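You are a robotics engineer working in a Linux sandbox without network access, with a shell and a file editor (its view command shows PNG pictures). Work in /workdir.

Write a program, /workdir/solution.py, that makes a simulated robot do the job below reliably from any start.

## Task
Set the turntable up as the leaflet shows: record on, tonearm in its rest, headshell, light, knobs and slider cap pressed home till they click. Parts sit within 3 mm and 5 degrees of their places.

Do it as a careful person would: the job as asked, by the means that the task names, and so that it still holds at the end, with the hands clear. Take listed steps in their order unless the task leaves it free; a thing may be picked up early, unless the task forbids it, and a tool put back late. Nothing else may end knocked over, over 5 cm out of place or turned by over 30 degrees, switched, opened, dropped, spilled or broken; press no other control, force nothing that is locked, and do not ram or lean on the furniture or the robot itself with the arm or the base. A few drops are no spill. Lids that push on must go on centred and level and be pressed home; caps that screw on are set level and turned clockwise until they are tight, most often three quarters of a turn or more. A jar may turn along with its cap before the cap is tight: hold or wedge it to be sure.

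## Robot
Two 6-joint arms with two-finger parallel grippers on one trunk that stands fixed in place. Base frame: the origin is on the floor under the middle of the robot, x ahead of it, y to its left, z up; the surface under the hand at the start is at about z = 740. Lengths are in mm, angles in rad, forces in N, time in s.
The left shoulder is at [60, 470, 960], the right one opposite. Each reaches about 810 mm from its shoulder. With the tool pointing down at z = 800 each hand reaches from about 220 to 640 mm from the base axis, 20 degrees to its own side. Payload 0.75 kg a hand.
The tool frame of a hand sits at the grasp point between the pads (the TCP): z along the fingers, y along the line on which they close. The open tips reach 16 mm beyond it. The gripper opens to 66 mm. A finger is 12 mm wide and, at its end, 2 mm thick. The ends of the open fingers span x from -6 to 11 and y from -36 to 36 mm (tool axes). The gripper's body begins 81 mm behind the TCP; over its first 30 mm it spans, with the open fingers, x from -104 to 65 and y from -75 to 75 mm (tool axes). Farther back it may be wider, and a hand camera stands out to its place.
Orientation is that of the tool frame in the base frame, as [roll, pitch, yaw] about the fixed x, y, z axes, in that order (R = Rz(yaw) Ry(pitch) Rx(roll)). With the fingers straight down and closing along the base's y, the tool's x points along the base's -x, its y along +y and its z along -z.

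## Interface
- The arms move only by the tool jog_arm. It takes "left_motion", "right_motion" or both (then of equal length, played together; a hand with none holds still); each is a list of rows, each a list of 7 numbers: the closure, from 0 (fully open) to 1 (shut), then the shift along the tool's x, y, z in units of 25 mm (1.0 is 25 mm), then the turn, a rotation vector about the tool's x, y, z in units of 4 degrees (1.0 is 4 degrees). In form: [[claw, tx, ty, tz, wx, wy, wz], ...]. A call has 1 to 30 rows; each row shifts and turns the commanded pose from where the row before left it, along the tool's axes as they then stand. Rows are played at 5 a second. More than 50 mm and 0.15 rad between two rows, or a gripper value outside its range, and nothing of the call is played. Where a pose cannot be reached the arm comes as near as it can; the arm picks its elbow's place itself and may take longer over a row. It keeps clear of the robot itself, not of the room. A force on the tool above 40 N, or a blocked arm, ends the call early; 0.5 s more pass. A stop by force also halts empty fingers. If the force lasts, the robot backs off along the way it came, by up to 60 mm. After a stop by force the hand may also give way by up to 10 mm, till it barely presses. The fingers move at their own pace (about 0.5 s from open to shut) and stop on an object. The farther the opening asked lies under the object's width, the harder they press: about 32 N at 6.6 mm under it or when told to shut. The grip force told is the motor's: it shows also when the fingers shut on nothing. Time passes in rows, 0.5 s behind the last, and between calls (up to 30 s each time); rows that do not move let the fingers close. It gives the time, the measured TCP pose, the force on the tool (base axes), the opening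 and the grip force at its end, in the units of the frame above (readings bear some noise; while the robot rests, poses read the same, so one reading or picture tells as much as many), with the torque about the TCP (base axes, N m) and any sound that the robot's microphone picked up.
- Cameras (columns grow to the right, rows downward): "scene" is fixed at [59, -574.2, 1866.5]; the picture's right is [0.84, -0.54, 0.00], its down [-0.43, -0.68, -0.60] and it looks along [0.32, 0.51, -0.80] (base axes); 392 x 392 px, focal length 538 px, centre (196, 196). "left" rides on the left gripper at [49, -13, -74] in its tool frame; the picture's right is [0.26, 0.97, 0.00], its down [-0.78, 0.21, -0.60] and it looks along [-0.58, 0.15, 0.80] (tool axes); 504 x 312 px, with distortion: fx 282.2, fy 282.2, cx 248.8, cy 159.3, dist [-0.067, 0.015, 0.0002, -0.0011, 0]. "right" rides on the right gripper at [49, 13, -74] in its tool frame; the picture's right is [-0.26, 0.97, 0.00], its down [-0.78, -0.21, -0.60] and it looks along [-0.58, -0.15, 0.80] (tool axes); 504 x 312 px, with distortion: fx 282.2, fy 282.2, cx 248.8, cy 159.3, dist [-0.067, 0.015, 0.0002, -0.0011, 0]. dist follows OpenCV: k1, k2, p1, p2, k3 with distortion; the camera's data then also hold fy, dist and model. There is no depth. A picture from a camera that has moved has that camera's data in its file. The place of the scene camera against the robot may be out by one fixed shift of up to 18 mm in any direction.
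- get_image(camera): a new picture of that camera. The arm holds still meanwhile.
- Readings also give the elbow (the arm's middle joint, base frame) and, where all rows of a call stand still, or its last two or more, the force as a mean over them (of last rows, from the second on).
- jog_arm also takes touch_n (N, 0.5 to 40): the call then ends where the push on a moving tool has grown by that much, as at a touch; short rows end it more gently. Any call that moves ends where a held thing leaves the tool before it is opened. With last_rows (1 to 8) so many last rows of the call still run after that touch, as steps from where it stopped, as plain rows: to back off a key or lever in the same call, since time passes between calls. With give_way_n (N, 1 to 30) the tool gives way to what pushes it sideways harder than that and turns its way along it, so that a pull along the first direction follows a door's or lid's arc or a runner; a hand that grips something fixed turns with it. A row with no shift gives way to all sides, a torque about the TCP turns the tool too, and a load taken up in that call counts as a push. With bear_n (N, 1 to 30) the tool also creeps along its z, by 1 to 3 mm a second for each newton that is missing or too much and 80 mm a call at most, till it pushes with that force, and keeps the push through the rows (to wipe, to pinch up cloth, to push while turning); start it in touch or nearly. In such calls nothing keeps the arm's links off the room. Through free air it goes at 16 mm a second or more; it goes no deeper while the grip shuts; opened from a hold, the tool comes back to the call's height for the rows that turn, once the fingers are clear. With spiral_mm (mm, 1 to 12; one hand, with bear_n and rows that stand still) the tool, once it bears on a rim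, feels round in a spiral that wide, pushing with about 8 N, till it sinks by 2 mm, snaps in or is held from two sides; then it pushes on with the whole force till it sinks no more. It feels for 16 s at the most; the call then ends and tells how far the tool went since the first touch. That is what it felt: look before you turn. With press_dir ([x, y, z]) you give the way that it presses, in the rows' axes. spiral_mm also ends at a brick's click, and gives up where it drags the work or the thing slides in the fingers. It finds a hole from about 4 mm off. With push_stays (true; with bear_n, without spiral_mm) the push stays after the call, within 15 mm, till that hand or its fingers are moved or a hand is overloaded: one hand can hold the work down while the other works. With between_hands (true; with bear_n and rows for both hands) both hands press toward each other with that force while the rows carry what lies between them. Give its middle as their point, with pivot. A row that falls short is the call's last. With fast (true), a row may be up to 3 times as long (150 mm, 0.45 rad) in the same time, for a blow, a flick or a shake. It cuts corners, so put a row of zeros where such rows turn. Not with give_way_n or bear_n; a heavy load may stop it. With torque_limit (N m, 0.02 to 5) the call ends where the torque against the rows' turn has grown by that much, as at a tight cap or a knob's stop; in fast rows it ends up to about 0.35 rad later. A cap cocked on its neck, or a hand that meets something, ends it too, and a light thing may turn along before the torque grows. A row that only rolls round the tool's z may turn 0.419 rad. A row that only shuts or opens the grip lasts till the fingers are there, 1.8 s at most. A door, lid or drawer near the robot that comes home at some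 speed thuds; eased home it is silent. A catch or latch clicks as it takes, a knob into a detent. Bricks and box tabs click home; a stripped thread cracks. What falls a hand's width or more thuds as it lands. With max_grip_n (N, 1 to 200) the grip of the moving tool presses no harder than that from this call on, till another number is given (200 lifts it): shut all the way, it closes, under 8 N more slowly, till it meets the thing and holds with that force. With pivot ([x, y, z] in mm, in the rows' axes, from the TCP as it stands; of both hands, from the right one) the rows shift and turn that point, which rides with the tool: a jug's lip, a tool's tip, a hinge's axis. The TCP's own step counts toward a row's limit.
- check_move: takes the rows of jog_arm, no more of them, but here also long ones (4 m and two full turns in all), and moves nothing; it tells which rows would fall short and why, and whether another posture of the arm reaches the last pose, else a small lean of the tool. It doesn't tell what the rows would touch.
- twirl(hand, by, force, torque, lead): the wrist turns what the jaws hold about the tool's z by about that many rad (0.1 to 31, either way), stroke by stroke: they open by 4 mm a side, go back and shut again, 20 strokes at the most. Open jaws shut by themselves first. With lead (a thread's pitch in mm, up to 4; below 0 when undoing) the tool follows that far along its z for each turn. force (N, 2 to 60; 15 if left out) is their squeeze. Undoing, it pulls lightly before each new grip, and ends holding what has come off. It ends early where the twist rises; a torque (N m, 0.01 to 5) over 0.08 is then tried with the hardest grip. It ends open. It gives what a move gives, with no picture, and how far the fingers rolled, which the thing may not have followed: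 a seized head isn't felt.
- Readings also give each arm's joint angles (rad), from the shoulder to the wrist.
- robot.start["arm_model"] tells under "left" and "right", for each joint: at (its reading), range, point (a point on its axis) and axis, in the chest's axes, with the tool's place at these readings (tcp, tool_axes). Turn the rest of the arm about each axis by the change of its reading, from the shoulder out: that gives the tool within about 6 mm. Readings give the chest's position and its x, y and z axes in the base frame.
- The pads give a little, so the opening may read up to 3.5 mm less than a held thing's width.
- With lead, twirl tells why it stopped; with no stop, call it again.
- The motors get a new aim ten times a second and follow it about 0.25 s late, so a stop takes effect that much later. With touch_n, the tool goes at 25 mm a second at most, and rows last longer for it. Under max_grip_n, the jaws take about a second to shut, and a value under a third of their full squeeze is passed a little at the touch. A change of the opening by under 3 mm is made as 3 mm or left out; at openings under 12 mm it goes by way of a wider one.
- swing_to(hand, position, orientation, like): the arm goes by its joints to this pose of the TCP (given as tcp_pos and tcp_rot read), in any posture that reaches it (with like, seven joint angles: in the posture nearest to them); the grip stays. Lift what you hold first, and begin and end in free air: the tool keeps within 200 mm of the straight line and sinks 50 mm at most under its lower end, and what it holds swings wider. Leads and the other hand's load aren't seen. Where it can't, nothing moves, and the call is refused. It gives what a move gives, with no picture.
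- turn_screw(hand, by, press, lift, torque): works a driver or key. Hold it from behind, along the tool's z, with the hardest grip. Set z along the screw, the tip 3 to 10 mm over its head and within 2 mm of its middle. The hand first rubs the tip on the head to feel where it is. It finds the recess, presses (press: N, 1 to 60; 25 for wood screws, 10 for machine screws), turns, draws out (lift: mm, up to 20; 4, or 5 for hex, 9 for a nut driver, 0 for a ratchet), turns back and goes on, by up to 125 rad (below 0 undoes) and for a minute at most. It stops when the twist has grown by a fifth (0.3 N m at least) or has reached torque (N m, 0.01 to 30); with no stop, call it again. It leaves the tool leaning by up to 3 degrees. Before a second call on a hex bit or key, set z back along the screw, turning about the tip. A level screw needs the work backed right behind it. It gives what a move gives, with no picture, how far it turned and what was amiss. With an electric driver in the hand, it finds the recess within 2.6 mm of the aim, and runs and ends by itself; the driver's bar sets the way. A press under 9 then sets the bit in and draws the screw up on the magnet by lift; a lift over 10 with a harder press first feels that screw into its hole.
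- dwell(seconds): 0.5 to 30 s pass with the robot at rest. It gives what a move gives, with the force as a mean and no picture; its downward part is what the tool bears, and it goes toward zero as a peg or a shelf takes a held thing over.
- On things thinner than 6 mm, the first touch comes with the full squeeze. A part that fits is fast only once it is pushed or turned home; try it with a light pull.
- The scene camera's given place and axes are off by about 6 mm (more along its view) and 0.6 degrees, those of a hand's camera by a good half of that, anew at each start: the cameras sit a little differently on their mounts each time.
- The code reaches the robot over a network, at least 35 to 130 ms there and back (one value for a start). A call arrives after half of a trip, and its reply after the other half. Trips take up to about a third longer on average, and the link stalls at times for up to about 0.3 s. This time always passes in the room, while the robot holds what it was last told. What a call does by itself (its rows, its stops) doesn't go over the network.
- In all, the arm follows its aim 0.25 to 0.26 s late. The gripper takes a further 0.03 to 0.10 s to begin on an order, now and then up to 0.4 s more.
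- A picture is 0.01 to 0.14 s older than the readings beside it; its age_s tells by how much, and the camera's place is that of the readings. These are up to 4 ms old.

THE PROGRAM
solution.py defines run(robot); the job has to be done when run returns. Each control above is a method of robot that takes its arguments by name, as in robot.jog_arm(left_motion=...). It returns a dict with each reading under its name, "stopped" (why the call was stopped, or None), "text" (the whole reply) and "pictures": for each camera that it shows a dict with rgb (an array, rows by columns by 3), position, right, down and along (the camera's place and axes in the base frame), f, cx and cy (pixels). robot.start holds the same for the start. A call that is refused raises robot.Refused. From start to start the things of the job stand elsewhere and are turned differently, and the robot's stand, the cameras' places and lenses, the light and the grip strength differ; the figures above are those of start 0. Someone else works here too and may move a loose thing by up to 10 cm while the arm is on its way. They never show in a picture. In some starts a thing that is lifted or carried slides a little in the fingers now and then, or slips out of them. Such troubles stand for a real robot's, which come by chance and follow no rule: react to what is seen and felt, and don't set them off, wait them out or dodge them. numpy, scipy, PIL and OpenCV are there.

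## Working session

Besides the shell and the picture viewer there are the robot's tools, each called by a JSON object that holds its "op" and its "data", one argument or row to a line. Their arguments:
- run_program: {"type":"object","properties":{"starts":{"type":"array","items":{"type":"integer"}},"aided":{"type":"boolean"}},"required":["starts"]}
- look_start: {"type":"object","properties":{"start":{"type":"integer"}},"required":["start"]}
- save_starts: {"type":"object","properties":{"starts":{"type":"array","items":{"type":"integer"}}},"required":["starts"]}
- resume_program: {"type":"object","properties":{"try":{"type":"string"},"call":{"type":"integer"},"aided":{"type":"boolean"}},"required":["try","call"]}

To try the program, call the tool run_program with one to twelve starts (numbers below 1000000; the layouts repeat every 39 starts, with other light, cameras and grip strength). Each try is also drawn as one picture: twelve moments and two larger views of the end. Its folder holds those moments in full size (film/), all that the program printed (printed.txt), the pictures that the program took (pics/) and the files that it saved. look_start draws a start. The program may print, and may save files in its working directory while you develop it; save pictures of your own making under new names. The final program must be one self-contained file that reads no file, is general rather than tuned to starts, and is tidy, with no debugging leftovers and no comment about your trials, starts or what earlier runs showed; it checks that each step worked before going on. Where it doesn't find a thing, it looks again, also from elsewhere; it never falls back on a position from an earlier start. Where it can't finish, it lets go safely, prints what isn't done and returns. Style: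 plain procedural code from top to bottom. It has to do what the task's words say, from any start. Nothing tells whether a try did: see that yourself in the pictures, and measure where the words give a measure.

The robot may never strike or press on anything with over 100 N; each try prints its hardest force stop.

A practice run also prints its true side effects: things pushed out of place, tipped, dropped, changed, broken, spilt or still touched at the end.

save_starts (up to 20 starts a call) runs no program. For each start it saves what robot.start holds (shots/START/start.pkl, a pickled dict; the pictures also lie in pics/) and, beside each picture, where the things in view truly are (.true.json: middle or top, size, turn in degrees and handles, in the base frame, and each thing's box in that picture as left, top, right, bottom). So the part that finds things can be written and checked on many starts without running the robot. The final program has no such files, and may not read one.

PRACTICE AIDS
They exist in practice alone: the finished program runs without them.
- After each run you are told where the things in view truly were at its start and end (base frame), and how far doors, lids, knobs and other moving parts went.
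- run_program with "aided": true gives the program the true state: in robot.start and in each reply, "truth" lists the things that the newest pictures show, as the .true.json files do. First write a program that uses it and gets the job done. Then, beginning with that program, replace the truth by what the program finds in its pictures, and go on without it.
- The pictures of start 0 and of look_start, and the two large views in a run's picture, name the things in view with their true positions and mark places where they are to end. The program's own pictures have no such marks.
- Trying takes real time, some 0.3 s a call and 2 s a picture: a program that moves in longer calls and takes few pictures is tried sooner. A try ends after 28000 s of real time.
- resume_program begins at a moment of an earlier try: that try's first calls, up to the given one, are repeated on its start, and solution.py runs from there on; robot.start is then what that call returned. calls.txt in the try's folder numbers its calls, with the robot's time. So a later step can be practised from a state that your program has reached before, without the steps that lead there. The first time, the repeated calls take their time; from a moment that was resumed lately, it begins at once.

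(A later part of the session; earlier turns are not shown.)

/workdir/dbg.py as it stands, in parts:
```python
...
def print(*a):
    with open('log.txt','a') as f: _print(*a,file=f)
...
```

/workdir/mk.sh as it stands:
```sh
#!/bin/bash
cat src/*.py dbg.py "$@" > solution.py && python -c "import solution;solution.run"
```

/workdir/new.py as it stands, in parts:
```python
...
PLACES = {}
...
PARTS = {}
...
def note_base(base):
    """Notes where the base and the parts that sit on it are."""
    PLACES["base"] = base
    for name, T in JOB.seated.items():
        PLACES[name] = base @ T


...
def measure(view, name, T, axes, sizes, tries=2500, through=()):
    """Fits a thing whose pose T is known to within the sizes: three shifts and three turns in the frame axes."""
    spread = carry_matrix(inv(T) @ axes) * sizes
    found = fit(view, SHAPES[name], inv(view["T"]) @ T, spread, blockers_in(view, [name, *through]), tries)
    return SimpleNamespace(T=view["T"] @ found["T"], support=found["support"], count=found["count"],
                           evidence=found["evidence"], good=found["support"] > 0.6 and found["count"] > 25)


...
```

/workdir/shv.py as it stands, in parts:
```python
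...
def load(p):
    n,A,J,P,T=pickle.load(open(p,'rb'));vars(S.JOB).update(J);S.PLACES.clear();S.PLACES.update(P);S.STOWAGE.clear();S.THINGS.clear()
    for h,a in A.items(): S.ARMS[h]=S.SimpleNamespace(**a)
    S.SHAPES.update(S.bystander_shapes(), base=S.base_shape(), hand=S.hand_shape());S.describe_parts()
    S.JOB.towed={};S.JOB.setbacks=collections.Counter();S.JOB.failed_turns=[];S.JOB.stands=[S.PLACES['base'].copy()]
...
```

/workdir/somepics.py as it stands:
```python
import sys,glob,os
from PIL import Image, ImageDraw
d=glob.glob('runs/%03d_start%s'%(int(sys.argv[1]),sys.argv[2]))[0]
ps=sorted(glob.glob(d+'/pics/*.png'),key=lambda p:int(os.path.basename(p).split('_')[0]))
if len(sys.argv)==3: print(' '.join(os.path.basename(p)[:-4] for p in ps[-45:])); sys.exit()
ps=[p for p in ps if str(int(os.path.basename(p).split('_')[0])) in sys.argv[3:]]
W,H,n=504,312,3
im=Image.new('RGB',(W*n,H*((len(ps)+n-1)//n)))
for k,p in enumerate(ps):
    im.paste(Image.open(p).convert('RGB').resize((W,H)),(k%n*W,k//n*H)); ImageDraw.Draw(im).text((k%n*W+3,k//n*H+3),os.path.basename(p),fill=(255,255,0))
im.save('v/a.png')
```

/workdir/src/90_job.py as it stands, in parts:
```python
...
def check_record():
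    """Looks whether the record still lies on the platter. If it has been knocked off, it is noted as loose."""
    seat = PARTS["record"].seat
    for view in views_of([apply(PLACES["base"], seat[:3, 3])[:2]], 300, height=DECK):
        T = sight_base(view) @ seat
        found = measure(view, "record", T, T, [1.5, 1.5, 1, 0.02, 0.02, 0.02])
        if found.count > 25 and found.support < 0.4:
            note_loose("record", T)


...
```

View /workdir/v/a.png

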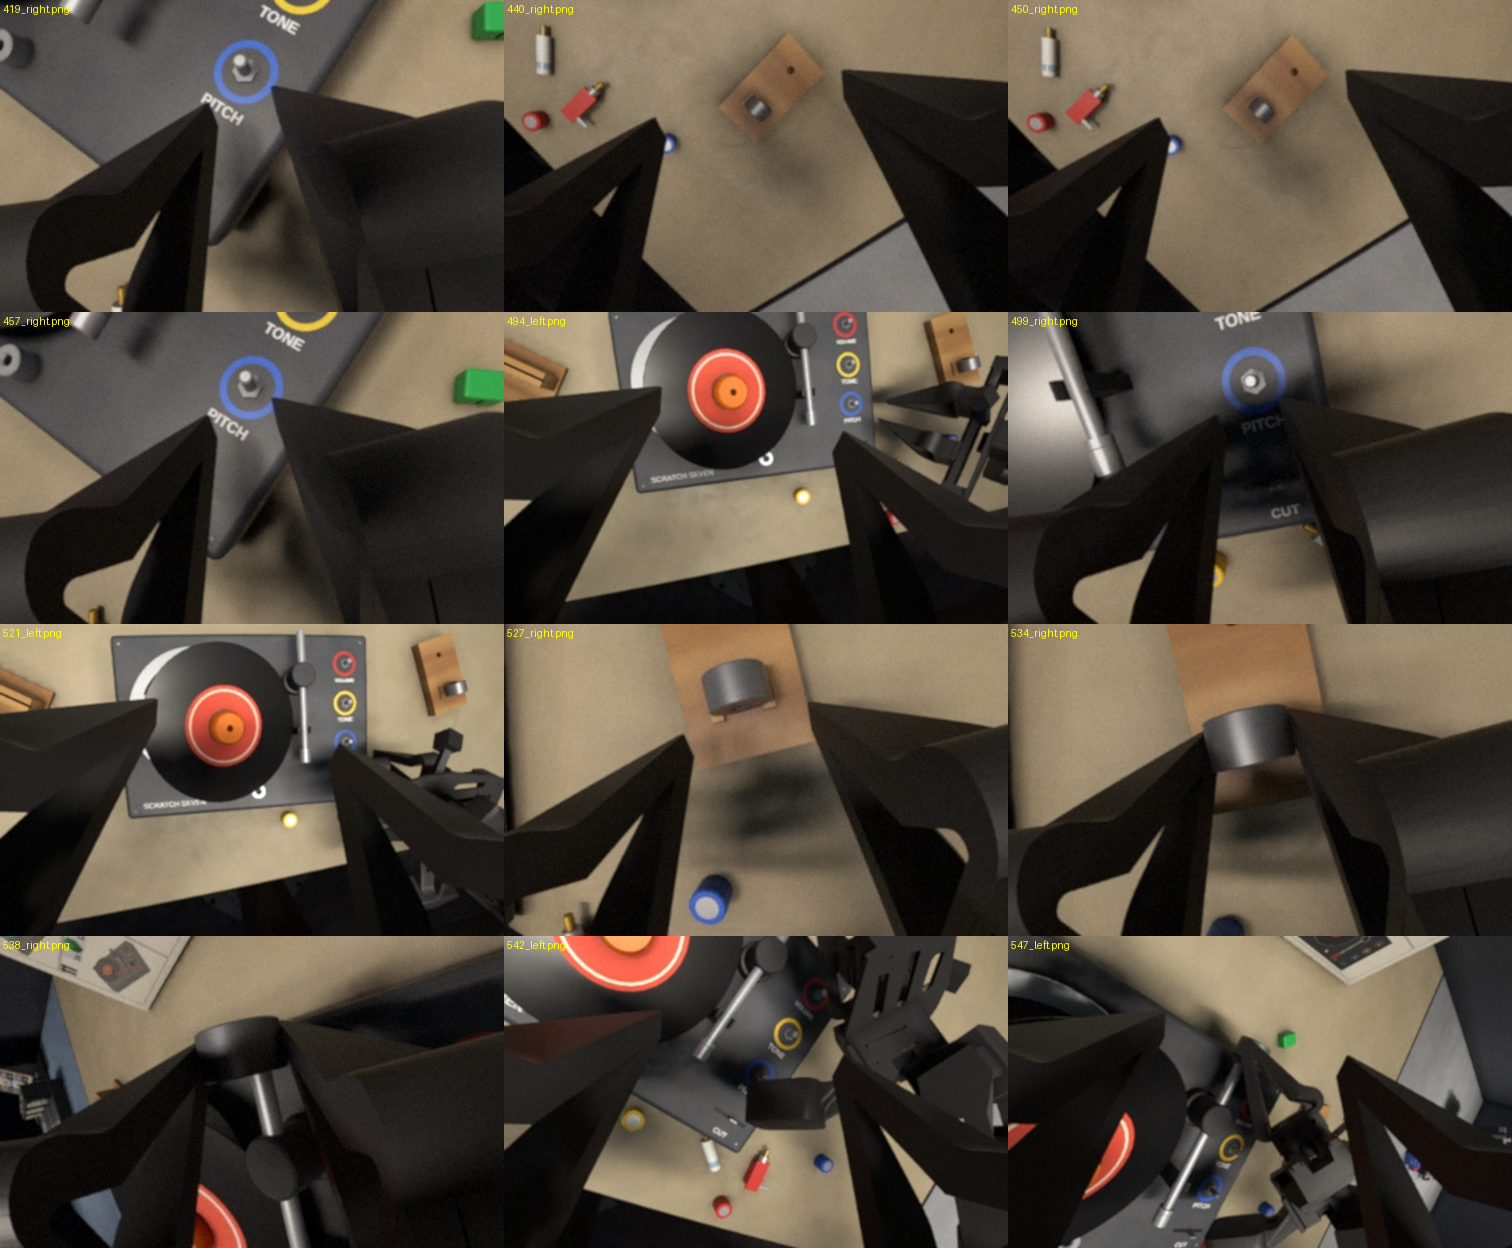

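```bash
cd /workdir; python somepics.py 67 347 385 391 415 436 444 447; python - <<'E'
import pickle
for d in ('066','067'):
    L=pickle.load(open('runs/%s_start347/log.pkl'%d,'rb'))[0];last=None
    for t,c in L:
        if t=='call':
            r=[(x['centre'],x['tilt']) for x in c['r'].get('truth') or [] if x['name']=='vinyl record'];b=[x['centre'] for x in c['r'].get('truth') or [] if x['name']=='turntable base']
            if r and (not last or abs(r[0][0][2]-last)>1): print(d,c['n'],c['name'],r,b);last=r[0][0][2]
E
cat shv.txt | grep -v "ok  [0-9]"
```

```text
066 340 swing_to [([573.0, 118.0, 832.0], 163)] [[560.0, 56.0, 780.0]]
066 378 jog_arm [([588.0, 130.0, 830.0], 163)] [[592.0, 72.0, 780.0]]
066 430 jog_arm [([569.0, 124.0, 827.0], 163)] [[571.0, 77.0, 780.0]]
066 433 jog_arm [([550.0, 118.0, 825.0], 163)] [[551.0, 75.0, 780.0]]
066 438 jog_arm [([549.0, 108.0, 823.0], 163)] [[535.0, 75.0, 780.0]]
067 340 swing_to [([573.0, 118.0, 832.0], 163)] [[560.0, 56.0, 780.0]]
067 376 jog_arm [([585.0, 128.0, 830.0], 163)] [[585.0, 70.0, 780.0]]
067 379 jog_arm [([584.0, 119.0, 827.0], 163)] [[590.0, 72.0, 780.0]]
067 416 jog_arm [([583.0, 111.0, 825.0], 162)] [[592.0, 68.0, 780.0]]
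067 423 jog_arm [([573.0, 101.0, 823.0], 161)] [[581.0, 63.0, 780.0]]
067 548 jog_arm [([544.0, 75.0, 821.0], 162)] [[546.0, 41.0, 780.0]]
37 layouts
L24 s-1 base(529,-37,-90) d(0,0) ok reco:r0(-26,10,20) cap:b0(-28,20,-6) 50s
L25 s-1 base(446,50,92) d(0,0) ok slip:b0(22,-9,-8) 60s
L26 s-1 base(582,12,-87) d(0,0) ok reco:r0(-27,7,20) coun:b0(-17,-30,-5) 27s
L30 s-1 base(610,-46,-87) d(0,0) ok reco:r0(-27,9,20) coun:b0(-21,-4,-9) 22s
L35 s-1 base(565,55,-91) d(0,0) ok reco:r0(-28,5,-20) coun:b0(-13,-22,-3) 22s
L10 s-1 base(540,70,-81) d(0,0) ok coun:b0(-30,-22,5) 30s
L21 s-1 base(498,19,-89) d(0,0) ok reco:r0(-27,8,-20) 11s
L19 s-1 base(422,-9,-90) d(0,0) ok ligh:b0(-40,-0,-0) 84s
L33 s-1 base(590,-52,-93) d(0,0) ok reco:r0(-26,9,20) 10s
L36 s-1 base(537,-26,-90) d(0,0) ok reco:r0(-26,10,20) 16s
L38 s-1 base(548,122,-98) d(0,0) ok reco:r0(-28,3,-20) 14s
L24 s0 base(529,-37,-90) d(-36,43) ok reco:r0(-26,10,10) 7s
L15 s0 base(544,-19,-91) d(62,25) ok coun:b0(-19,-31,-4) 13s
L26 s0 base(582,12,-87) d(-35,29) ok reco:r0(-27,7,20) 9s
L30 s0 base(610,-46,-87) d(-40,48) ok reco:r0(-27,9,20) 9s
L35 s0 base(565,55,-91) d(41,45) ok reco:r0(-28,5,-20) coun:b3(-52,-55,-14) 44s
L19 no room
L21 s0 base(498,19,-89) d(-24,40) ok reco:r0(-27,8,-20) 14s
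L14 s0 base(472,-39,92) d(-20,40) ok slip:b0(28,-29,-0) 33s
L7 s0 base(481,-79,93) d(52,-26) ok tone:b0(-25,31,2) 45s
```

View /workdir/v/a.png

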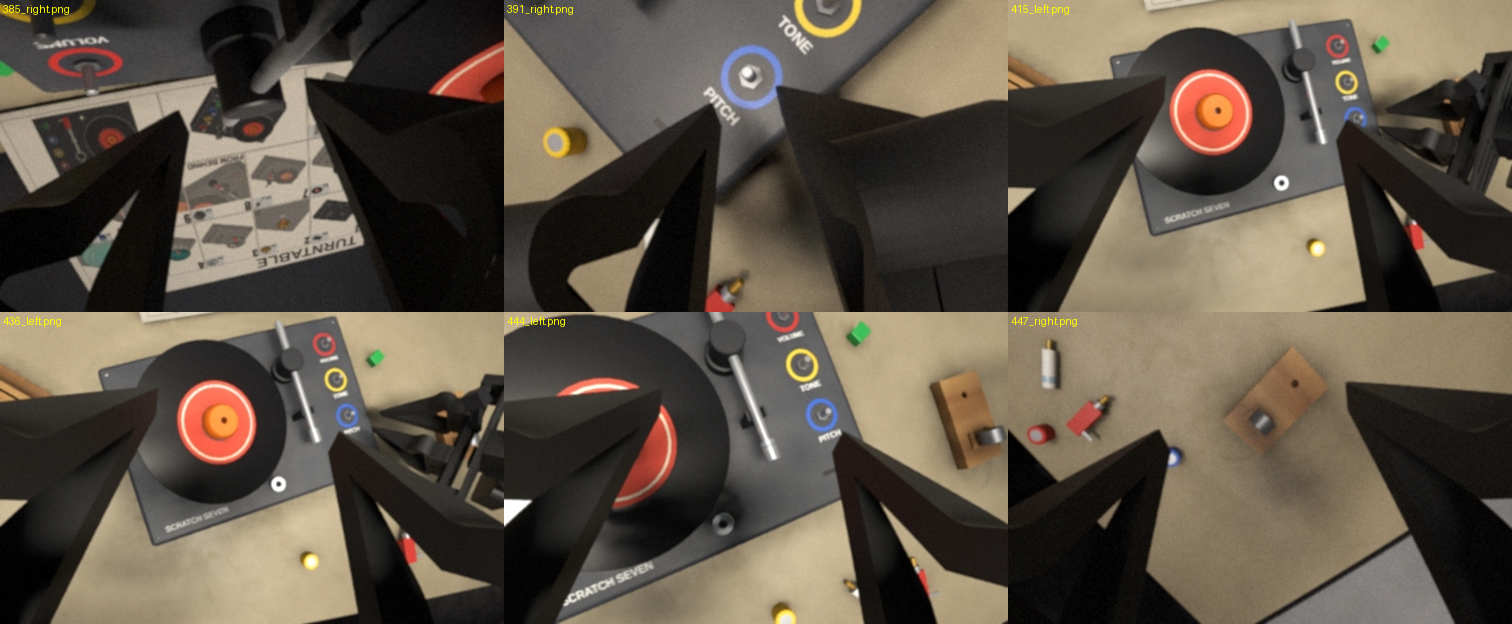

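```bash
cd /workdir; python - <<'E'
import pickle
L=pickle.load(open('runs/065_start347/log.pkl','rb'))[0]
for nm in ('slipmat','single adapter','vinyl record'):
  last=None
  for t,c in L:
    if t=='call':
        r=[(x['centre'],x['tilt']) for x in c['r'].get('truth') or [] if x['name']==nm]
        if r and (not last or abs(r[0][0][2]-last)>2 or c['n']==340): print(nm,c['n'],c['name'],r);last=r[0][0][2]
E
awk '$1>=170 && $1<=192' runs/065_start347/log.txt | cut -c1-150
```

```text
slipmat 1 swing_to [([616.0, 376.0, 832.0], 90)]
slipmat 163 jog_arm [([617.0, 376.0, 881.0], 91)]
slipmat 165 swing_to [([594.0, 384.0, 1141.0], 117)]
slipmat 166 swing_to [([666.0, 74.0, 970.0], 148)]
slipmat 167 jog_arm [([622.0, 50.0, 896.0], 163)]
slipmat 168 jog_arm [([574.0, 117.0, 873.0], 174)]
slipmat 170 jog_arm [([574.0, 116.0, 849.0], 175)]
slipmat 176 jog_arm [([573.0, 119.0, 842.0], 174)]
slipmat 177 jog_arm [([572.0, 119.0, 834.0], 174)]
slipmat 178 jog_arm [([572.0, 119.0, 837.0], 174)]
slipmat 181 jog_arm [([571.0, 120.0, 832.0], 174)]
slipmat 184 jog_arm [([572.0, 120.0, 835.0], 174)]
slipmat 186 jog_arm [([573.0, 119.0, 830.0], 174)]
slipmat 188 jog_arm [([572.0, 121.0, 818.0], 173)]
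slipmat 190 jog_arm [([572.0, 121.0, 815.0], 175)]
slipmat 191 jog_arm [([572.0, 121.0, 808.0], 180)]
slipmat 340 swing_to [([572.0, 120.0, 808.0], 180)]
single adapter 1 swing_to [([393.0, 110.0, 748.0], 0)]
single adapter 203 jog_arm [([393.0, 110.0, 769.0], 0)]
single adapter 205 swing_to [([408.0, 97.0, 829.0], 7)]
single adapter 206 swing_to [([569.0, 127.0, 874.0], 0)]
single adapter 209 jog_arm [([573.0, 121.0, 851.0], 1)]
single adapter 211 jog_arm [([572.0, 121.0, 844.0], 1)]
single adapter 213 jog_arm [([572.0, 122.0, 837.0], 1)]
single adapter 214 jog_arm [([572.0, 122.0, 841.0], 1)]
single adapter 216 jog_arm [([571.0, 123.0, 837.0], 1)]
single adapter 218 jog_arm [([573.0, 122.0, 840.0], 1)]
single adapter 219 jog_arm [([573.0, 121.0, 836.0], 1)]
single adapter 220 jog_arm [([572.0, 121.0, 833.0], 1)]
single adapter 221 jog_arm [([572.0, 121.0, 826.0], 1)]
single adapter 222 jog_arm [([573.0, 120.0, 823.0], 1)]
single adapter 223 jog_arm [([572.0, 121.0, 817.0], 1)]
single adapter 340 swing_to [([572.0, 121.0, 817.0], 0)]
vinyl record 1 swing_to [([672.0, 360.0, 835.0], 91)]
vinyl record 274 jog_arm [([647.0, 359.0, 874.0], 91)]
vinyl record 276 swing_to [([640.0, 164.0, 974.0], 143)]
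vinyl record 277 swing_to [([577.0, 120.0, 864.0], 174)]
vinyl record 279 jog_arm [([576.0, 119.0, 840.0], 174)]
vinyl record 285 jog_arm [([572.0, 120.0, 834.0], 174)]
vinyl record 292 jog_arm [([572.0, 120.0, 826.0], 174)]
vinyl record 293 jog_arm [([573.0, 121.0, 822.0], 174)]
vinyl record 295 jog_arm [([573.0, 121.0, 817.0], 174)]
vinyl record 296 jog_arm [([572.0, 121.0, 810.0], 180)]
vinyl record 340 swing_to [([571.0, 121.0, 810.0], 180)]
 171  283 slipmat v38 support 0.90 count 80 surprise 0.6
 171  283 hold change [-0.0 -0.3 0.4 -0.7 -0.3 0.0]
 175  288 base v39 support 0.95 count 449 surprise 0.6
 175  288 hub v39 support 0.00 count 0 surprise 0.0
 175  288 host change [0.0 0.0 0.0 0.0 0.0 50.2]
 175  288 slipmat v39 support 0.89 count 667 surprise 1.1
 175  288 disc change [-0.3 -1.8 -1.0 0.2 0.0 -0.4] off [3.6 3.3 40.0]
 184  300 close miss [-0.5 -0.6 -1.2 -0.1 0.1 0.0]
 185  300 base v40 support 0.96 count 452 surprise 0.3
 185  300 hub v40 support 0.00 count 0 surprise 0.0
 185  300 host change [0.0 0.0 0.0 0.0 0.0 50.2]
 185  300 slipmat v40 support 0.92 count 675 surprise 0.8
 185  300 disc change [-0.7 -0.0 -0.1 0.1 0.0 -0.0] off [-0.1 0.1 25.4]
 187  303 stuck goal 4.1 left 7.8 miss [-1.2 0.6 0.0 -0.1 0.5 -0.1]
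 188  310 in left -2.1 miss [0.7 -1.3 2.1 -1.0 -1.3 0.1]
 192  316 base v41 support 0.96 count 484 surprise 0.9
 192  316 slipmat v41 support 0.94 count 694 surprise 0.8
 192  316 result off [-0.8 0.2 -1.2] tilt 0.2
 192  316 PLAN adapter 2.9 L15/15(cam above)
```

```bash
cd /workdir; python - <<'E'
import glob,re,numpy as np
n=0
for f in sorted(glob.glob('runs/0[2-6]*_start*/log.txt')):
    t=open(f).read()
    if 'FAKE' in t or 'SHOVED' in t: continue
    n+=1
    for m in re.finditer(r'MOVED (\d+) (.*?) \[(.*?)\] turn (\S+) tilt (\S+)',t):
        d=np.array(m[3].split(),float)
        if np.hypot(*d[:2])>30 and abs(d[2])<1.5: print(f[5:-8],m[1],m[2],d,m[4],m[5])
print(n)
E
cat > cr.py <<'E'
from shv import *
for d,ns in (('runs/067_start347',(368,388,443,469)),('runs/065_start347',None)):
    L,A,_,stands=pickle.load(open(d+'/log.pkl','rb'));load(d+'/snap339.pkl')
    for t,v in L:
        if t=='view' and v['n']>339 and (ns and v['n'] in ns or not ns and v['n'] in (363,721,722,718,719)):
            v['image']=v['rgb'].astype(np.float32);S.PLACES.update(v['places']);b=[f for k,f in v['fits'] if k=='base']
            if not b: continue
            T=v['T']@b[-1]['T']@S.PARTS['record'].seat;S.note_base(v['T']@b[-1]['T']);f=S.measure(v,'record',T,T,[1.5,1.5,1,.02,.02,.02]);print(d,v['n'],round(f.support,2),f.count)
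E
python cr.py; grep -v "ok  [0-9]" shv.txt | tail -n +22; wc -l shv.txt
```

```text
037_start53 95 target light [-54. -77.   0.] -60 90
038_start44 85 spindle hub [50. 11.  0.] 2 0
039_start104 288 record rack [33.  0.  0.] 4 0
039_start113 110 platter [-20.  33.   1.] 0 0
039_start113 111 platter [-23.  38.  -1.] 1 0
039_start97 768 yellow knob [88. -9.  0.] 12 0
039_start97 910 yellow knob [ 61. -17.   0.] 13 0
039_start97 910 blue knob [ 65. -29.   0.] 14 0
041_start141 498 blue knob [10. 52.  1.] 9 0
041_start142 86 turntable base [52. 83.  0.] 0 0
042_start138 112 platter [98. 16.  0.] 0 0
042_start141 599 slider cap [-37. -63.   0.] 2 90
042_start152 455 yellow knob [-27.  89.  -1.] 3 0
042_start204 116 platter [-12.  79.   0.] -1 0
042_start205 535 blue knob [-26.  35.   0.] -3 0
042_start205 536 blue knob [-24.  31.   0.] -2 0
043_start127 466 red knob [-39.  89.   0.] -4 0
043_start152 105 platter [-1. 54.  0.] -1 0
043_start152 106 platter [-1. 35.  0.] 0 0
043_start212 79 turntable base [-4. 52.  0.] 0 0
044_start211 114 platter [-19.  76.  -1.] 2 0
044_start219 397 headshell [ 29. -41.   0.] 1 90
044_start221 82 turntable base [-6. 49.  0.] 0 0
045_start228 71 spindle hub [-28.  25.   0.] -5 0
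045_start228 72 spindle hub [-37.  33.   0.] 1 0
047_start241 420 red knob [-32.  43.  -1.] 0 0
048_start245 479 yellow knob [37. -4.  1.] 1 0
048_start249 537 target light [68. 18.  0.] -89 90
048_start252 90 turntable base [29. -9.  0.] -1 0
058_start321 82 turntable base [50. -6.  0.] -7 0
156
runs/067_start347 368 0.41 354
runs/067_start347 388 0.08 357
runs/067_start347 443 0.06 297
runs/067_start347 469 0.1 340
runs/065_start347 363 0.67 344
L33 s0 base(590,-52,-93) d(19,60) ok reco:r0(-26,9,20) coun:b0(-19,-31,-4) 20s
L36 s0 base(537,-26,-90) d(55,-18) ok reco:r0(-26,10,20) 12s
73 shv.txt
```

```bash
cd /workdir; sed -i 's/found.support < 0.4:/found.support < 0.45:/' src/90_job.py; : > resume.txt; ./mk.sh; sleep 420; grep -v "ok  [0-9]" shv.txt | tail -n +24; wc -l shv.txt
```

```text
L38 s0 base(548,122,-98) d(7,-41) ok reco:r0(-28,3,-20) coun:b0(-14,-22,-3) 20s
L1 s1 base(440,-72,-85) d(-33,-28) ok tone:b0(3,40,-1) 39s
L24 s1 base(529,-37,-90) d(-22,39) ok reco:r0(-26,10,10) 8s
L26 s1 base(582,12,-87) d(-6,55) ok reco:r0(-27,7,20) coun:b0(-17,-30,-5) 24s
L30 s1 base(610,-46,-87) d(-15,44) ok reco:r0(-27,9,20) coun:b0(-17,-30,-5) 17s
L35 s1 base(565,55,-91) d(-11,55) ok reco:r0(-28,5,-20) coun:cost34 29s
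L10 s1 base(540,70,-81) d(18,44) ok coun:b0(-27,19,-7) 53s
L19 no room
L21 s1 base(498,19,-89) d(25,33) ok reco:r0(-27,8,-20) 13s
L27 s1 base(406,-20,-88) d(-12,-44) ok tone:b0(16,30,6) ligh:b0(-57,-25,4) 171s
L7 s1 base(481,-79,93) d(37,36) ok head:b0(-10,-15,9) 22s
L16 s1 base(478,-35,91) d(48,-4) ok head:b0(-24,31,2) 23s
L33 s1 base(590,-52,-93) d(19,63) ok reco:r0(-26,9,20) coun:b0(-19,-31,-4) 19s
L36 s1 base(537,-26,-90) d(44,3) ok reco:r0(-26,10,20) 14s
L38 s1 base(548,122,-98) d(-33,52) ok reco:cost34 24s
L37 s1 base(473,118,-84) d(45,-20) ok tone:b0(-27,19,-7) 35s
112 shv.txt
```

{"op": "run_program", "data": {
  "starts": [24,376,26,30,347,10,19,142,212,340,350,221],
  "aided": true
}}

```text
start 24: the program ran to its end; ended at 1260 s after 755 calls; force stops 0; side effects: none; picture: runs/068_start24/film.png
truly, at the start (base frame, mm): turntable base middle [524.0, -41.0, 780.0], turned -90.0 degrees; spindle hub middle [352.0, 98.0, 761.0], turned -105.0 degrees; platter middle [398.0, 247.0, 747.0], turned 96.0 degrees; slipmat middle [623.0, 240.0, 832.0], turned -94.0 degrees; single adapter middle [325.0, -41.0, 748.0], turned 139.0 degrees; vinyl record middle [681.0, 236.0, 835.0], turned -94.0 degrees; tonearm middle [550.0, -245.0, 753.0], turned -80.0 degrees; counterweight middle [565.0, -321.0, 770.0], turned -91.0 degrees; headshell middle [365.0, -199.0, 749.0], turned -111.0 degrees; target light middle [319.0, -124.0, 747.0], turned 126.0 degrees; red knob middle [531.0, -407.0, 749.0], turned 101.0 degrees; yellow knob middle [438.0, -278.0, 749.0], turned -40.0 degrees; blue knob middle [369.0, -347.0, 749.0], turned 139.0 degrees; slider cap middle [672.0, -179.0, 747.0], turned -94.0 degrees; parts block middle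 [590.0, -321.0, 750.0], turned -91.0 degrees
truly, at the end (base frame, mm): turntable base middle [500.0, -24.0, 780.0], turned -99.0 degrees; spindle hub middle [522.0, 37.0, 808.0], turned -176.0 degrees; platter middle [522.0, 37.0, 799.0], turned -17.0 degrees; slipmat middle [522.0, 37.0, 808.0], turned -111.0 degrees; single adapter middle [522.0, 37.0, 817.0], turned 152.0 degrees; vinyl record middle [521.0, 38.0, 810.0], turned -95.0 degrees; tonearm middle [516.0, -85.0, 810.0], turned -98.0 degrees; counterweight middle [569.0, -93.0, 816.0], turned -98.0 degrees; headshell middle [424.0, -71.0, 812.0], turned -99.0 degrees; target light middle [417.0, -15.0, 813.0], turned -170.0 degrees; red knob middle [552.0, -159.0, 797.0], turned 62.0 degrees; yellow knob middle [503.0, -152.0, 797.0], turned -50.0 degrees; blue knob middle [453.0, -144.0, 797.0], turned 11.0 degrees; slider cap middle [402.0, -136.0, 796.0], turned -101.0 degrees

start 376: the program ran to its end; ended at 1314 s after 802 calls; force stops 0; side effects: none; picture: runs/068_start376/film.png
truly, at the start (base frame, mm): turntable base middle [448.0, 53.0, 780.0], turned 92.0 degrees; spindle hub middle [271.0, 281.0, 761.0], turned 173.0 degrees; platter middle [316.0, 422.0, 747.0], turned 101.0 degrees; slipmat middle [484.0, 407.0, 832.0], turned -117.0 degrees; single adapter middle [264.0, 110.0, 748.0], turned 130.0 degrees; vinyl record middle [536.0, 381.0, 835.0], turned -117.0 degrees; tonearm middle [447.0, -182.0, 753.0], turned -91.0 degrees; counterweight middle [472.0, -263.0, 770.0], turned -103.0 degrees; headshell middle [383.0, -140.0, 749.0], turned -93.0 degrees; target light middle [555.0, -183.0, 747.0], turned -104.0 degrees; red knob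 middle [334.0, -231.0, 749.0], turned 11.0 degrees; yellow knob middle [279.0, -1.0, 749.0], turned 61.0 degrees; blue knob middle [296.0, -101.0, 749.0], turned -167.0 degrees; slider cap middle [277.0, -294.0, 747.0], turned -61.0 degrees; parts block middle [497.0, -267.0, 750.0], turned -103.0 degrees
truly, at the end (base frame, mm): turntable base middle [472.0, 51.0, 780.0], turned 83.0 degrees; platter middle [453.0, -10.0, 799.0], turned -177.0 degrees; slipmat middle [453.0, -10.0, 808.0], turned -137.0 degrees; single adapter middle [453.0, -10.0, 817.0], turned -77.0 degrees; vinyl record middle [454.0, -14.0, 823.0], turned 43.0 degrees; tonearm middle [447.0, -182.0, 753.0], turned -91.0 degrees; counterweight middle [472.0, -263.0, 770.0], turned -103.0 degrees; headshell middle [383.0, -140.0, 749.0], turned -93.0 degrees; target light middle [555.0, -183.0, 747.0], turned -104.0 degrees; red knob middle [334.0, -231.0, 749.0], turned 11.0 degrees; yellow knob middle [279.0, -1.0, 749.0], turned 61.0 degrees; blue knob middle [296.0, -101.0, 749.0], turned -167.0 degrees; slider cap middle [277.0, -294.0, 747.0], turned -61.0 degrees

start 26: the program ran to its end; ended at 1223 s after 730 calls; force stops 0; side effects: none; picture: runs/068_start26/film.png
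truly, at the start (base frame, mm): turntable base middle [583.0, 12.0, 780.0], turned -87.0 degrees; spindle hub middle [370.0, -203.0, 761.0], turned 130.0 degrees; platter middle [437.0, 410.0, 747.0], turned -157.0 degrees; slipmat middle [608.0, 324.0, 832.0], turned -94.0 degrees; single adapter middle [360.0, -23.0, 748.0], turned -63.0 degrees; vinyl record middle [666.0, 320.0, 835.0], turned -94.0 degrees; tonearm middle [597.0, -190.0, 753.0], turned -85.0 degrees; counterweight middle [629.0, -267.0, 770.0], turned -99.0 degrees; headshell middle [408.0, -93.0, 749.0], turned -108.0 degrees; target light middle [442.0, -211.0, 747.0], turned 112.0 degrees; red knob middle [507.0, -335.0, 749.0], turned -111.0 degrees; yellow knob middle [413.0, -49.0, 749.0], turned 92.0 degrees; blue knob middle [442.0, -332.0, 749.0], turned 28.0 degrees; slider cap middle [595.0, -355.0, 747.0], turned -92.0 degrees
truly, at the end (base frame, mm): turntable base middle [588.0, 6.0, 780.0], turned -95.0 degrees; spindle hub middle [606.0, 69.0, 808.0], turned -110.0 degrees; slipmat middle [606.0, 69.0, 808.0], turned 13.0 degrees; single adapter middle [606.0, 69.0, 817.0], turned -18.0 degrees; vinyl record middle [605.0, 69.0, 810.0], turned 15.0 degrees; tonearm middle [608.0, -54.0, 810.0], turned -96.0 degrees; counterweight middle [659.0, -59.0, 816.0], turned -96.0 degrees; headshell middle [515.0, -45.0, 812.0], turned -95.0 degrees; target light middle [504.0, 10.0, 813.0], turned -159.0 degrees; red knob middle [648.0, -126.0, 797.0], turned -35.0 degrees; yellow knob middle [598.0, -121.0, 797.0], turned 87.0 degrees; blue knob middle [548.0, -116.0, 797.0], turned -167.0 degrees; slider cap middle [497.0, -112.0, 796.0], turned -97.0 degrees

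start 30: the program ran to its end; ended at 1064 s after 671 calls; force stops 0; side effects: none; picture: runs/068_start30/film.png
truly, at the start (base frame, mm): turntable base middle [609.0, -44.0, 780.0], turned -87.0 degrees; spindle hub middle [369.0, -131.0, 761.0], turned 7.0 degrees; platter middle [448.0, 265.0, 747.0], turned 118.0 degrees; slipmat middle [612.0, 287.0, 832.0], turned -96.0 degrees; single adapter middle [428.0, 91.0, 748.0], turned -7.0 degrees; vinyl record middle [670.0, 281.0, 835.0], turned -96.0 degrees; tonearm middle [600.0, -247.0, 753.0], turned -89.0 degrees; counterweight middle [548.0, -379.0, 770.0], turned -51.0 degrees; headshell middle [438.0, -210.0, 749.0], turned -117.0 degrees; target light middle [462.0, -281.0, 747.0], turned 62.0 degrees; red knob middle [748.0, -281.0, 749.0], turned -36.0 degrees; yellow knob middle [366.0, -342.0, 749.0], turned -159.0 degrees; blue knob middle [355.0, 56.0, 749.0], turned 140.0 degrees; slider cap middle [361.0, -269.0, 747.0], turned -139.0 degrees; parts block middle [567.0, -362.0, 750.0], turned -51.0 degrees; record rack middle [641.0, 284.0, 760.0], turned -96.0 degrees
truly, at the end (base frame, mm): turntable base middle [583.0, -29.0, 780.0], turned -96.0 degrees; spindle hub middle [601.0, 33.0, 808.0], turned 29.0 degrees; slipmat middle [601.0, 33.0, 808.0], turned -114.0 degrees; single adapter middle [601.0, 33.0, 817.0], turned -70.0 degrees; vinyl record middle [601.0, 34.0, 810.0], turned -110.0 degrees; tonearm middle [602.0, -89.0, 810.0], turned -96.0 degrees; counterweight middle [655.0, -94.0, 816.0], turned -96.0 degrees; headshell middle [509.0, -79.0, 812.0], turned -97.0 degrees; target light middle [499.0, -24.0, 813.0], turned -166.0 degrees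; red knob middle [642.0, -161.0, 797.0], turned -12.0 degrees; yellow knob middle [592.0, -156.0, 797.0], turned 69.0 degrees; blue knob middle [543.0, -151.0, 797.0], turned 121.0 degrees

start 347: the program ran to its end; ended at 1386 s after 807 calls; force stops 0; side effects: none; picture: runs/068_start347/film.png
truly, at the start (base frame, mm): turntable base middle [560.0, 56.0, 780.0], turned -90.0 degrees; spindle hub middle [365.0, 231.0, 761.0], turned 176.0 degrees; platter middle [448.0, 366.0, 747.0], turned 80.0 degrees; slipmat middle [616.0, 376.0, 832.0], turned -105.0 degrees; single adapter middle [393.0, 110.0, 748.0], turned -61.0 degrees; vinyl record middle [672.0, 360.0, 835.0], turned -105.0 degrees; tonearm middle [556.0, -184.0, 753.0], turned -88.0 degrees; counterweight middle [558.0, -274.0, 770.0], turned -79.0 degrees; headshell middle [407.0, -159.0, 749.0], turned -85.0 degrees; target light middle [406.0, -93.0, 747.0], turned -135.0 degrees; red knob middle [344.0, -142.0, 749.0], turned 43.0 degrees; yellow knob middle [405.0, 0.0, 749.0], turned 66.0 degrees; blue knob middle [448.0, -249.0, 749.0], turned 28.0 degrees; slider cap middle [695.0, -137.0, 747.0], turned 39.0 degrees; parts block middle [582.0, -268.0, 750.0], turned -79.0 degrees
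truly, at the end (base frame, mm): turntable base middle [555.0, 66.0, 780.0], turned -105.0 degrees; spindle hub middle [583.0, 125.0, 808.0], turned -40.0 degrees; platter middle [582.0, 124.0, 799.0], turned -35.0 degrees; slipmat middle [582.0, 124.0, 808.0], turned -143.0 degrees; single adapter middle [582.0, 125.0, 817.0], turned -54.0 degrees; vinyl record middle [582.0, 124.0, 810.0], turned 77.0 degrees; tonearm middle [563.0, 3.0, 810.0], turned -105.0 degrees; counterweight middle [614.0, -10.0, 816.0], turned -105.0 degrees; headshell middle [473.0, 27.0, 812.0], turned -105.0 degrees; target light middle [472.0, 83.0, 813.0], turned 4.0 degrees; red knob middle [591.0, -74.0, 797.0], turned -62.0 degrees; yellow knob middle [543.0, -61.0, 797.0], turned 81.0 degrees; blue knob middle [495.0, -49.0, 797.0], turned 23.0 degrees; slider cap middle [445.0, -35.0, 796.0], turned -105.0 degrees

start 10: the program ran to its end; ended at 1161 s after 714 calls; force stops 0; side effects: none; picture: runs/068_start10/film.png
truly, at the start (base frame, mm): turntable base middle [540.0, 65.0, 780.0], turned -82.0 degrees; spindle hub middle [357.0, 152.0, 761.0], turned -109.0 degrees; platter middle [412.0, 383.0, 747.0], turned -8.0 degrees; slipmat middle [549.0, 373.0, 832.0], turned -92.0 degrees; single adapter middle [362.0, -94.0, 748.0], turned 85.0 degrees; vinyl record middle [607.0, 372.0, 835.0], turned -92.0 degrees; tonearm middle [534.0, -145.0, 753.0], turned -91.0 degrees; counterweight middle [488.0, -221.0, 770.0], turned -93.0 degrees; headshell middle [334.0, -33.0, 749.0], turned -112.0 degrees; target light middle [295.0, -211.0, 747.0], turned 98.0 degrees; red knob middle [420.0, -168.0, 749.0], turned -123.0 degrees; yellow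 knob middle [368.0, 80.0, 749.0], turned 57.0 degrees; blue knob middle [367.0, 257.0, 749.0], turned 114.0 degrees; slider cap middle [386.0, -255.0, 747.0], turned -178.0 degrees; record rack middle [579.0, 373.0, 760.0], turned -92.0 degrees; parts block middle [513.0, -221.0, 750.0], turned -93.0 degrees
truly, at the end (base frame, mm): turntable base middle [515.0, 78.0, 780.0], turned -92.0 degrees; spindle hub middle [529.0, 142.0, 808.0], turned -28.0 degrees; platter middle [529.0, 142.0, 799.0], turned 140.0 degrees; single adapter middle [529.0, 142.0, 817.0], turned 95.0 degrees; vinyl record middle [528.0, 142.0, 810.0], turned 27.0 degrees; tonearm middle [538.0, 20.0, 810.0], turned -92.0 degrees; counterweight middle [589.0, 18.0, 816.0], turned -92.0 degrees; headshell middle [445.0, 23.0, 812.0], turned -92.0 degrees; target light middle [431.0, 77.0, 813.0], turned -98.0 degrees; red knob middle [583.0, -50.0, 797.0], turned 156.0 degrees; yellow knob middle [533.0, -48.0, 797.0], turned 47.0 degrees; blue knob middle [483.0, -47.0, 797.0], turned -113.0 degrees; slider cap middle [431.0, -45.0, 796.0], turned -92.0 degrees

start 19: the program ran to its end; ended at 1151 s after 687 calls; force stops 0; side effects: none; picture: runs/068_start19/film.png
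truly, at the start (base frame, mm): turntable base middle [415.0, -16.0, 780.0], turned -91.0 degrees; spindle hub middle [240.0, 180.0, 761.0], turned -3.0 degrees; platter middle [272.0, 332.0, 747.0], turned 172.0 degrees; slipmat middle [451.0, 253.0, 832.0], turned -78.0 degrees; single adapter middle [251.0, -73.0, 748.0], turned 142.0 degrees; vinyl record middle [508.0, 265.0, 835.0], turned -78.0 degrees; tonearm middle [475.0, -231.0, 753.0], turned -96.0 degrees; counterweight middle [469.0, -317.0, 770.0], turned -115.0 degrees; headshell middle [249.0, -129.0, 749.0], turned -83.0 degrees; target light middle [574.0, -64.0, 747.0], turned -118.0 degrees; red knob middle [324.0, -318.0, 749.0], turned -87.0 degrees; yellow knob middle [213.0, 68.0, 749.0], turned -92.0 degrees; blue knob middle [267.0, 81.0, 749.0], turned -35.0 degrees; slider cap middle [285.0, -263.0, 747.0], turned 26.0 degrees; record rack middle [480.0, 260.0, 760.0], turned -78.0 degrees; parts block middle [492.0, -326.0, 750.0], turned -115.0 degrees
truly, at the end (base frame, mm): turntable base middle [393.0, -34.0, 780.0], turned -82.0 degrees; spindle hub middle [397.0, 31.0, 808.0], turned -142.0 degrees; platter middle [397.0, 31.0, 799.0], turned 17.0 degrees; single adapter middle [397.0, 31.0, 817.0], turned -149.0 degrees; vinyl record middle [397.0, 31.0, 810.0], turned -134.0 degrees; tonearm middle [425.0, -88.0, 810.0], turned -83.0 degrees; counterweight middle [476.0, -81.0, 816.0], turned -83.0 degrees; headshell middle [333.0, -100.0, 812.0], turned -82.0 degrees; target light middle [310.0, -49.0, 813.0], turned -106.0 degrees; red knob middle [481.0, -149.0, 797.0], turned 52.0 degrees; yellow knob middle [431.0, -156.0, 797.0], turned 23.0 degrees; blue knob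 middle [382.0, -163.0, 797.0], turned -37.0 degrees; slider cap middle [330.0, -169.0, 796.0], turned -83.0 degrees

start 142: the program ran to its end; ended at 1208 s after 744 calls; force stops 0; side effects: none; picture: runs/068_start142/film.png
truly, at the start (base frame, mm): turntable base middle [448.0, 53.0, 780.0], turned 92.0 degrees; spindle hub middle [271.0, 281.0, 761.0], turned 173.0 degrees; platter middle [316.0, 422.0, 747.0], turned 101.0 degrees; slipmat middle [484.0, 407.0, 832.0], turned -117.0 degrees; single adapter middle [264.0, 110.0, 748.0], turned 130.0 degrees; vinyl record middle [536.0, 381.0, 835.0], turned -117.0 degrees; tonearm middle [447.0, -182.0, 753.0], turned -91.0 degrees; counterweight middle [472.0, -263.0, 770.0], turned -103.0 degrees; headshell middle [383.0, -140.0, 749.0], turned -93.0 degrees; target light middle [555.0, -183.0, 747.0], turned -104.0 degrees; red knob middle [334.0, -231.0, 749.0], turned 11.0 degrees; yellow knob middle [279.0, -1.0, 749.0], turned 61.0 degrees; blue knob middle [296.0, -101.0, 749.0], turned -167.0 degrees; slider cap middle [277.0, -294.0, 747.0], turned -61.0 degrees; record rack middle [510.0, 394.0, 760.0], turned -117.0 degrees; parts block middle [497.0, -267.0, 750.0], turned -103.0 degrees
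truly, at the end (base frame, mm): turntable base middle [470.0, 51.0, 780.0], turned 84.0 degrees; single adapter middle [451.0, -11.0, 817.0], turned -36.0 degrees; vinyl record middle [451.0, -11.0, 810.0], turned -141.0 degrees; tonearm middle [451.0, 111.0, 810.0], turned 84.0 degrees; counterweight middle [397.0, 117.0, 816.0], turned -96.0 degrees; headshell middle [543.0, 101.0, 812.0], turned 84.0 degrees; target light middle [553.0, 46.0, 813.0], turned -112.0 degrees; red knob middle [410.0, 184.0, 797.0], turned 21.0 degrees; yellow knob middle [460.0, 179.0, 797.0], turned 87.0 degrees; blue knob middle [510.0, 174.0, 797.0], turned -133.0 degrees; slider cap middle [562.0, 169.0, 796.0], turned 86.0 degrees

start 212: the program ran to its end; ended at 1030 s after 637 calls; force stops 0; side effects: none; picture: runs/068_start212/film.png
truly, at the start (base frame, mm): turntable base middle [445.0, -78.0, 780.0], turned -90.0 degrees; spindle hub middle [263.0, -23.0, 761.0], turned -104.0 degrees; platter middle [305.0, 213.0, 747.0], turned -2.0 degrees; slipmat middle [448.0, 250.0, 832.0], turned -99.0 degrees; single adapter middle [209.0, -241.0, 748.0], turned -154.0 degrees; vinyl record middle [506.0, 241.0, 835.0], turned -99.0 degrees; tonearm middle [485.0, -323.0, 753.0], turned -104.0 degrees; counterweight middle [423.0, -417.0, 770.0], turned -99.0 degrees; headshell middle [268.0, -303.0, 749.0], turned -120.0 degrees; target light middle [264.0, -452.0, 747.0], turned 32.0 degrees; red knob middle [293.0, -130.0, 749.0], turned -139.0 degrees; yellow knob middle [207.0, -173.0, 749.0], turned -110.0 degrees; blue knob middle [238.0, -126.0, 749.0], turned 29.0 degrees; slider cap middle [434.0, -511.0, 747.0], turned 179.0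 degrees; record rack middle [477.0, 245.0, 760.0], turned -99.0 degrees; parts block middle [448.0, -421.0, 750.0], turned -99.0 degrees
truly, at the end (base frame, mm): turntable base middle [445.0, -78.0, 780.0], turned -90.0 degrees; spindle hub middle [456.0, -14.0, 808.0], turned -166.0 degrees; single adapter middle [456.0, -14.0, 817.0], turned 74.0 degrees; vinyl record middle [456.0, -14.0, 810.0], turned -140.0 degrees; tonearm middle [470.0, -136.0, 810.0], turned -89.0 degrees; counterweight middle [523.0, -136.0, 816.0], turned 91.0 degrees; headshell middle [377.0, -137.0, 812.0], turned -90.0 degrees; target light middle [361.0, -82.0, 813.0], turned -110.0 degrees; red knob middle [517.0, -204.0, 797.0], turned -30.0 degrees; yellow knob middle [467.0, -204.0, 797.0], turned 110.0 degrees; blue knob middle [417.0, -204.0, 797.0], turned 48.0 degrees; slider cap middle [365.0, -205.0, 796.0], turned -90.0 degrees

start 340: the program ran to its end; ended at 1048 s after 651 calls; force stops 0; side effects: none; picture: runs/068_start340/film.png
truly, at the start (base frame, mm): turntable base middle [429.0, 24.0, 780.0], turned -84.0 degrees; spindle hub middle [238.0, 132.0, 761.0], turned -66.0 degrees; platter middle [277.0, 416.0, 747.0], turned 107.0 degrees; slipmat middle [422.0, 331.0, 832.0], turned -98.0 degrees; single adapter middle [219.0, -34.0, 748.0], turned -91.0 degrees; vinyl record middle [480.0, 323.0, 835.0], turned -98.0 degrees; tonearm middle [455.0, -187.0, 753.0], turned -88.0 degrees; counterweight middle [437.0, -318.0, 770.0], turned -69.0 degrees; headshell middle [305.0, -190.0, 749.0], turned -85.0 degrees; target light middle [386.0, -231.0, 747.0], turned -8.0 degrees; red knob middle [239.0, -167.0, 749.0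], turned -141.0 degrees; yellow knob middle [317.0, -324.0, 749.0], turned 1.0 degrees; blue knob middle [287.0, -277.0, 749.0], turned 116.0 degrees; slider cap middle [453.0, -405.0, 747.0], turned 16.0 degrees; record rack middle [452.0, 327.0, 760.0], turned -98.0 degrees; parts block middle [460.0, -308.0, 750.0], turned -69.0 degrees
truly, at the end (base frame, mm): turntable base middle [429.0, 23.0, 780.0], turned -84.0 degrees; spindle hub middle [435.0, 88.0, 808.0], turned 158.0 degrees; platter middle [435.0, 89.0, 799.0], turned -103.0 degrees; single adapter middle [434.0, 88.0, 817.0], turned -104.0 degrees; vinyl record middle [434.0, 89.0, 810.0], turned 41.0 degrees; tonearm middle [460.0, -32.0, 810.0], turned -84.0 degrees; counterweight middle [512.0, -26.0, 816.0], turned 96.0 degrees; headshell middle [368.0, -42.0, 812.0], turned -84.0 degrees; target light middle [346.0, 11.0, 813.0], turned -80.0 degrees; red knob middle [514.0, -95.0, 797.0], turned 78.0 degrees; yellow knob middle [464.0, -100.0, 797.0], turned -94.0 degrees; blue knob middle [415.0, -105.0, 797.0], turned 15.0 degrees; slider cap middle [363.0, -110.0, 796.0], turned -85.0 degrees

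start 350: the program ran to its end; ended at 1018 s after 652 calls; force stops 0; side effects: none; picture: runs/068_start350/film.png
truly, at the start (base frame, mm): turntable base middle [546.0, 123.0, 780.0], turned -98.0 degrees; spindle hub middle [350.0, 265.0, 761.0], turned -160.0 degrees; platter middle [383.0, 442.0, 747.0], turned -17.0 degrees; slipmat middle [580.0, 410.0, 832.0], turned -96.0 degrees; single adapter middle [346.0, 135.0, 748.0], turned -63.0 degrees; vinyl record middle [638.0, 404.0, 835.0], turned -96.0 degrees; tonearm middle [537.0, -128.0, 753.0], turned -91.0 degrees; counterweight middle [544.0, -227.0, 770.0], turned -61.0 degrees; headshell middle [308.0, -1.0, 749.0], turned -103.0 degrees; target light middle [675.0, -142.0, 747.0], turned -161.0 degrees; red knob middle [382.0, -81.0, 749.0], turned -149.0 degrees; yellow knob middle [370.0, 7.0, 749.0], turned 113.0 degrees; blue knob middle [374.0, -125.0, 749.0], turned -3.0 degrees; slider cap middle [469.0, -169.0, 747.0], turned 81.0 degrees; parts block middle [566.0, -214.0, 750.0], turned -61.0 degrees
truly, at the end (base frame, mm): turntable base middle [545.0, 122.0, 780.0], turned -98.0 degrees; spindle hub middle [566.0, 184.0, 808.0], turned 70.0 degrees; single adapter middle [566.0, 184.0, 817.0], turned -152.0 degrees; vinyl record middle [566.0, 184.0, 810.0], turned -135.0 degrees; tonearm middle [561.0, 61.0, 810.0], turned -99.0 degrees; counterweight middle [614.0, 53.0, 816.0], turned 81.0 degrees; headshell middle [469.0, 75.0, 812.0], turned -99.0 degrees; target light middle [461.0, 130.0, 813.0], turned -106.0 degrees; red knob middle [598.0, -13.0, 797.0], turned -107.0 degrees; yellow knob middle [548.0, -6.0, 797.0], turned 125.0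 degrees; blue knob middle [499.0, 2.0, 797.0], turned 48.0 degrees; slider cap middle [448.0, 9.0, 796.0], turned -100.0 degrees

start 221: the program ran to its end; ended at 2905 s after 2150 calls; force stops 0; side effects: none; picture: runs/068_start221/film.png
truly, at the start (base frame, mm): turntable base middle [583.0, 12.0, 780.0], turned -87.0 degrees; spindle hub middle [370.0, -203.0, 761.0], turned 130.0 degrees; platter middle [437.0, 410.0, 747.0], turned -157.0 degrees; slipmat middle [608.0, 324.0, 832.0], turned -94.0 degrees; single adapter middle [360.0, -23.0, 748.0], turned -63.0 degrees; vinyl record middle [666.0, 320.0, 835.0], turned -94.0 degrees; tonearm middle [597.0, -190.0, 753.0], turned -85.0 degrees; counterweight middle [629.0, -267.0, 770.0], turned -99.0 degrees; headshell middle [408.0, -93.0, 749.0], turned -108.0 degrees; target light middle [442.0, -211.0, 747.0], turned 112.0 degrees; red knob middle [507.0, -335.0, 749.0], turned -111.0 degrees; yellow knob middle [413.0, -49.0, 749.0], turned 92.0 degrees; blue knob middle [442.0, -332.0, 749.0], turned 28.0 degrees; slider cap middle [595.0, -355.0, 747.0], turned -92.0 degrees; parts block middle [654.0, -270.0, 750.0], turned -99.0 degrees; record rack middle [637.0, 322.0, 760.0], turned -94.0 degrees
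truly, at the end (base frame, mm): turntable base middle [556.0, 18.0, 780.0], turned -95.0 degrees; platter middle [573.0, 81.0, 799.0], turned 9.0 degrees; single adapter middle [573.0, 81.0, 817.0], turned -46.0 degrees; vinyl record middle [573.0, 81.0, 810.0], turned -103.0 degrees; tonearm middle [576.0, -42.0, 810.0], turned -94.0 degrees; counterweight middle [630.0, -46.0, 816.0], turned -94.0 degrees; headshell middle [483.0, -35.0, 812.0], turned -95.0 degrees; target light middle [442.0, -211.0, 747.0], turned 112.0 degrees; red knob middle [617.0, -114.0, 797.0], turned -26.0 degrees; yellow knob middle [567.0, -109.0, 797.0], turned 106.0 degrees; blue knob middle [517.0, -105.0, 797.0], turned -177.0 degrees
```

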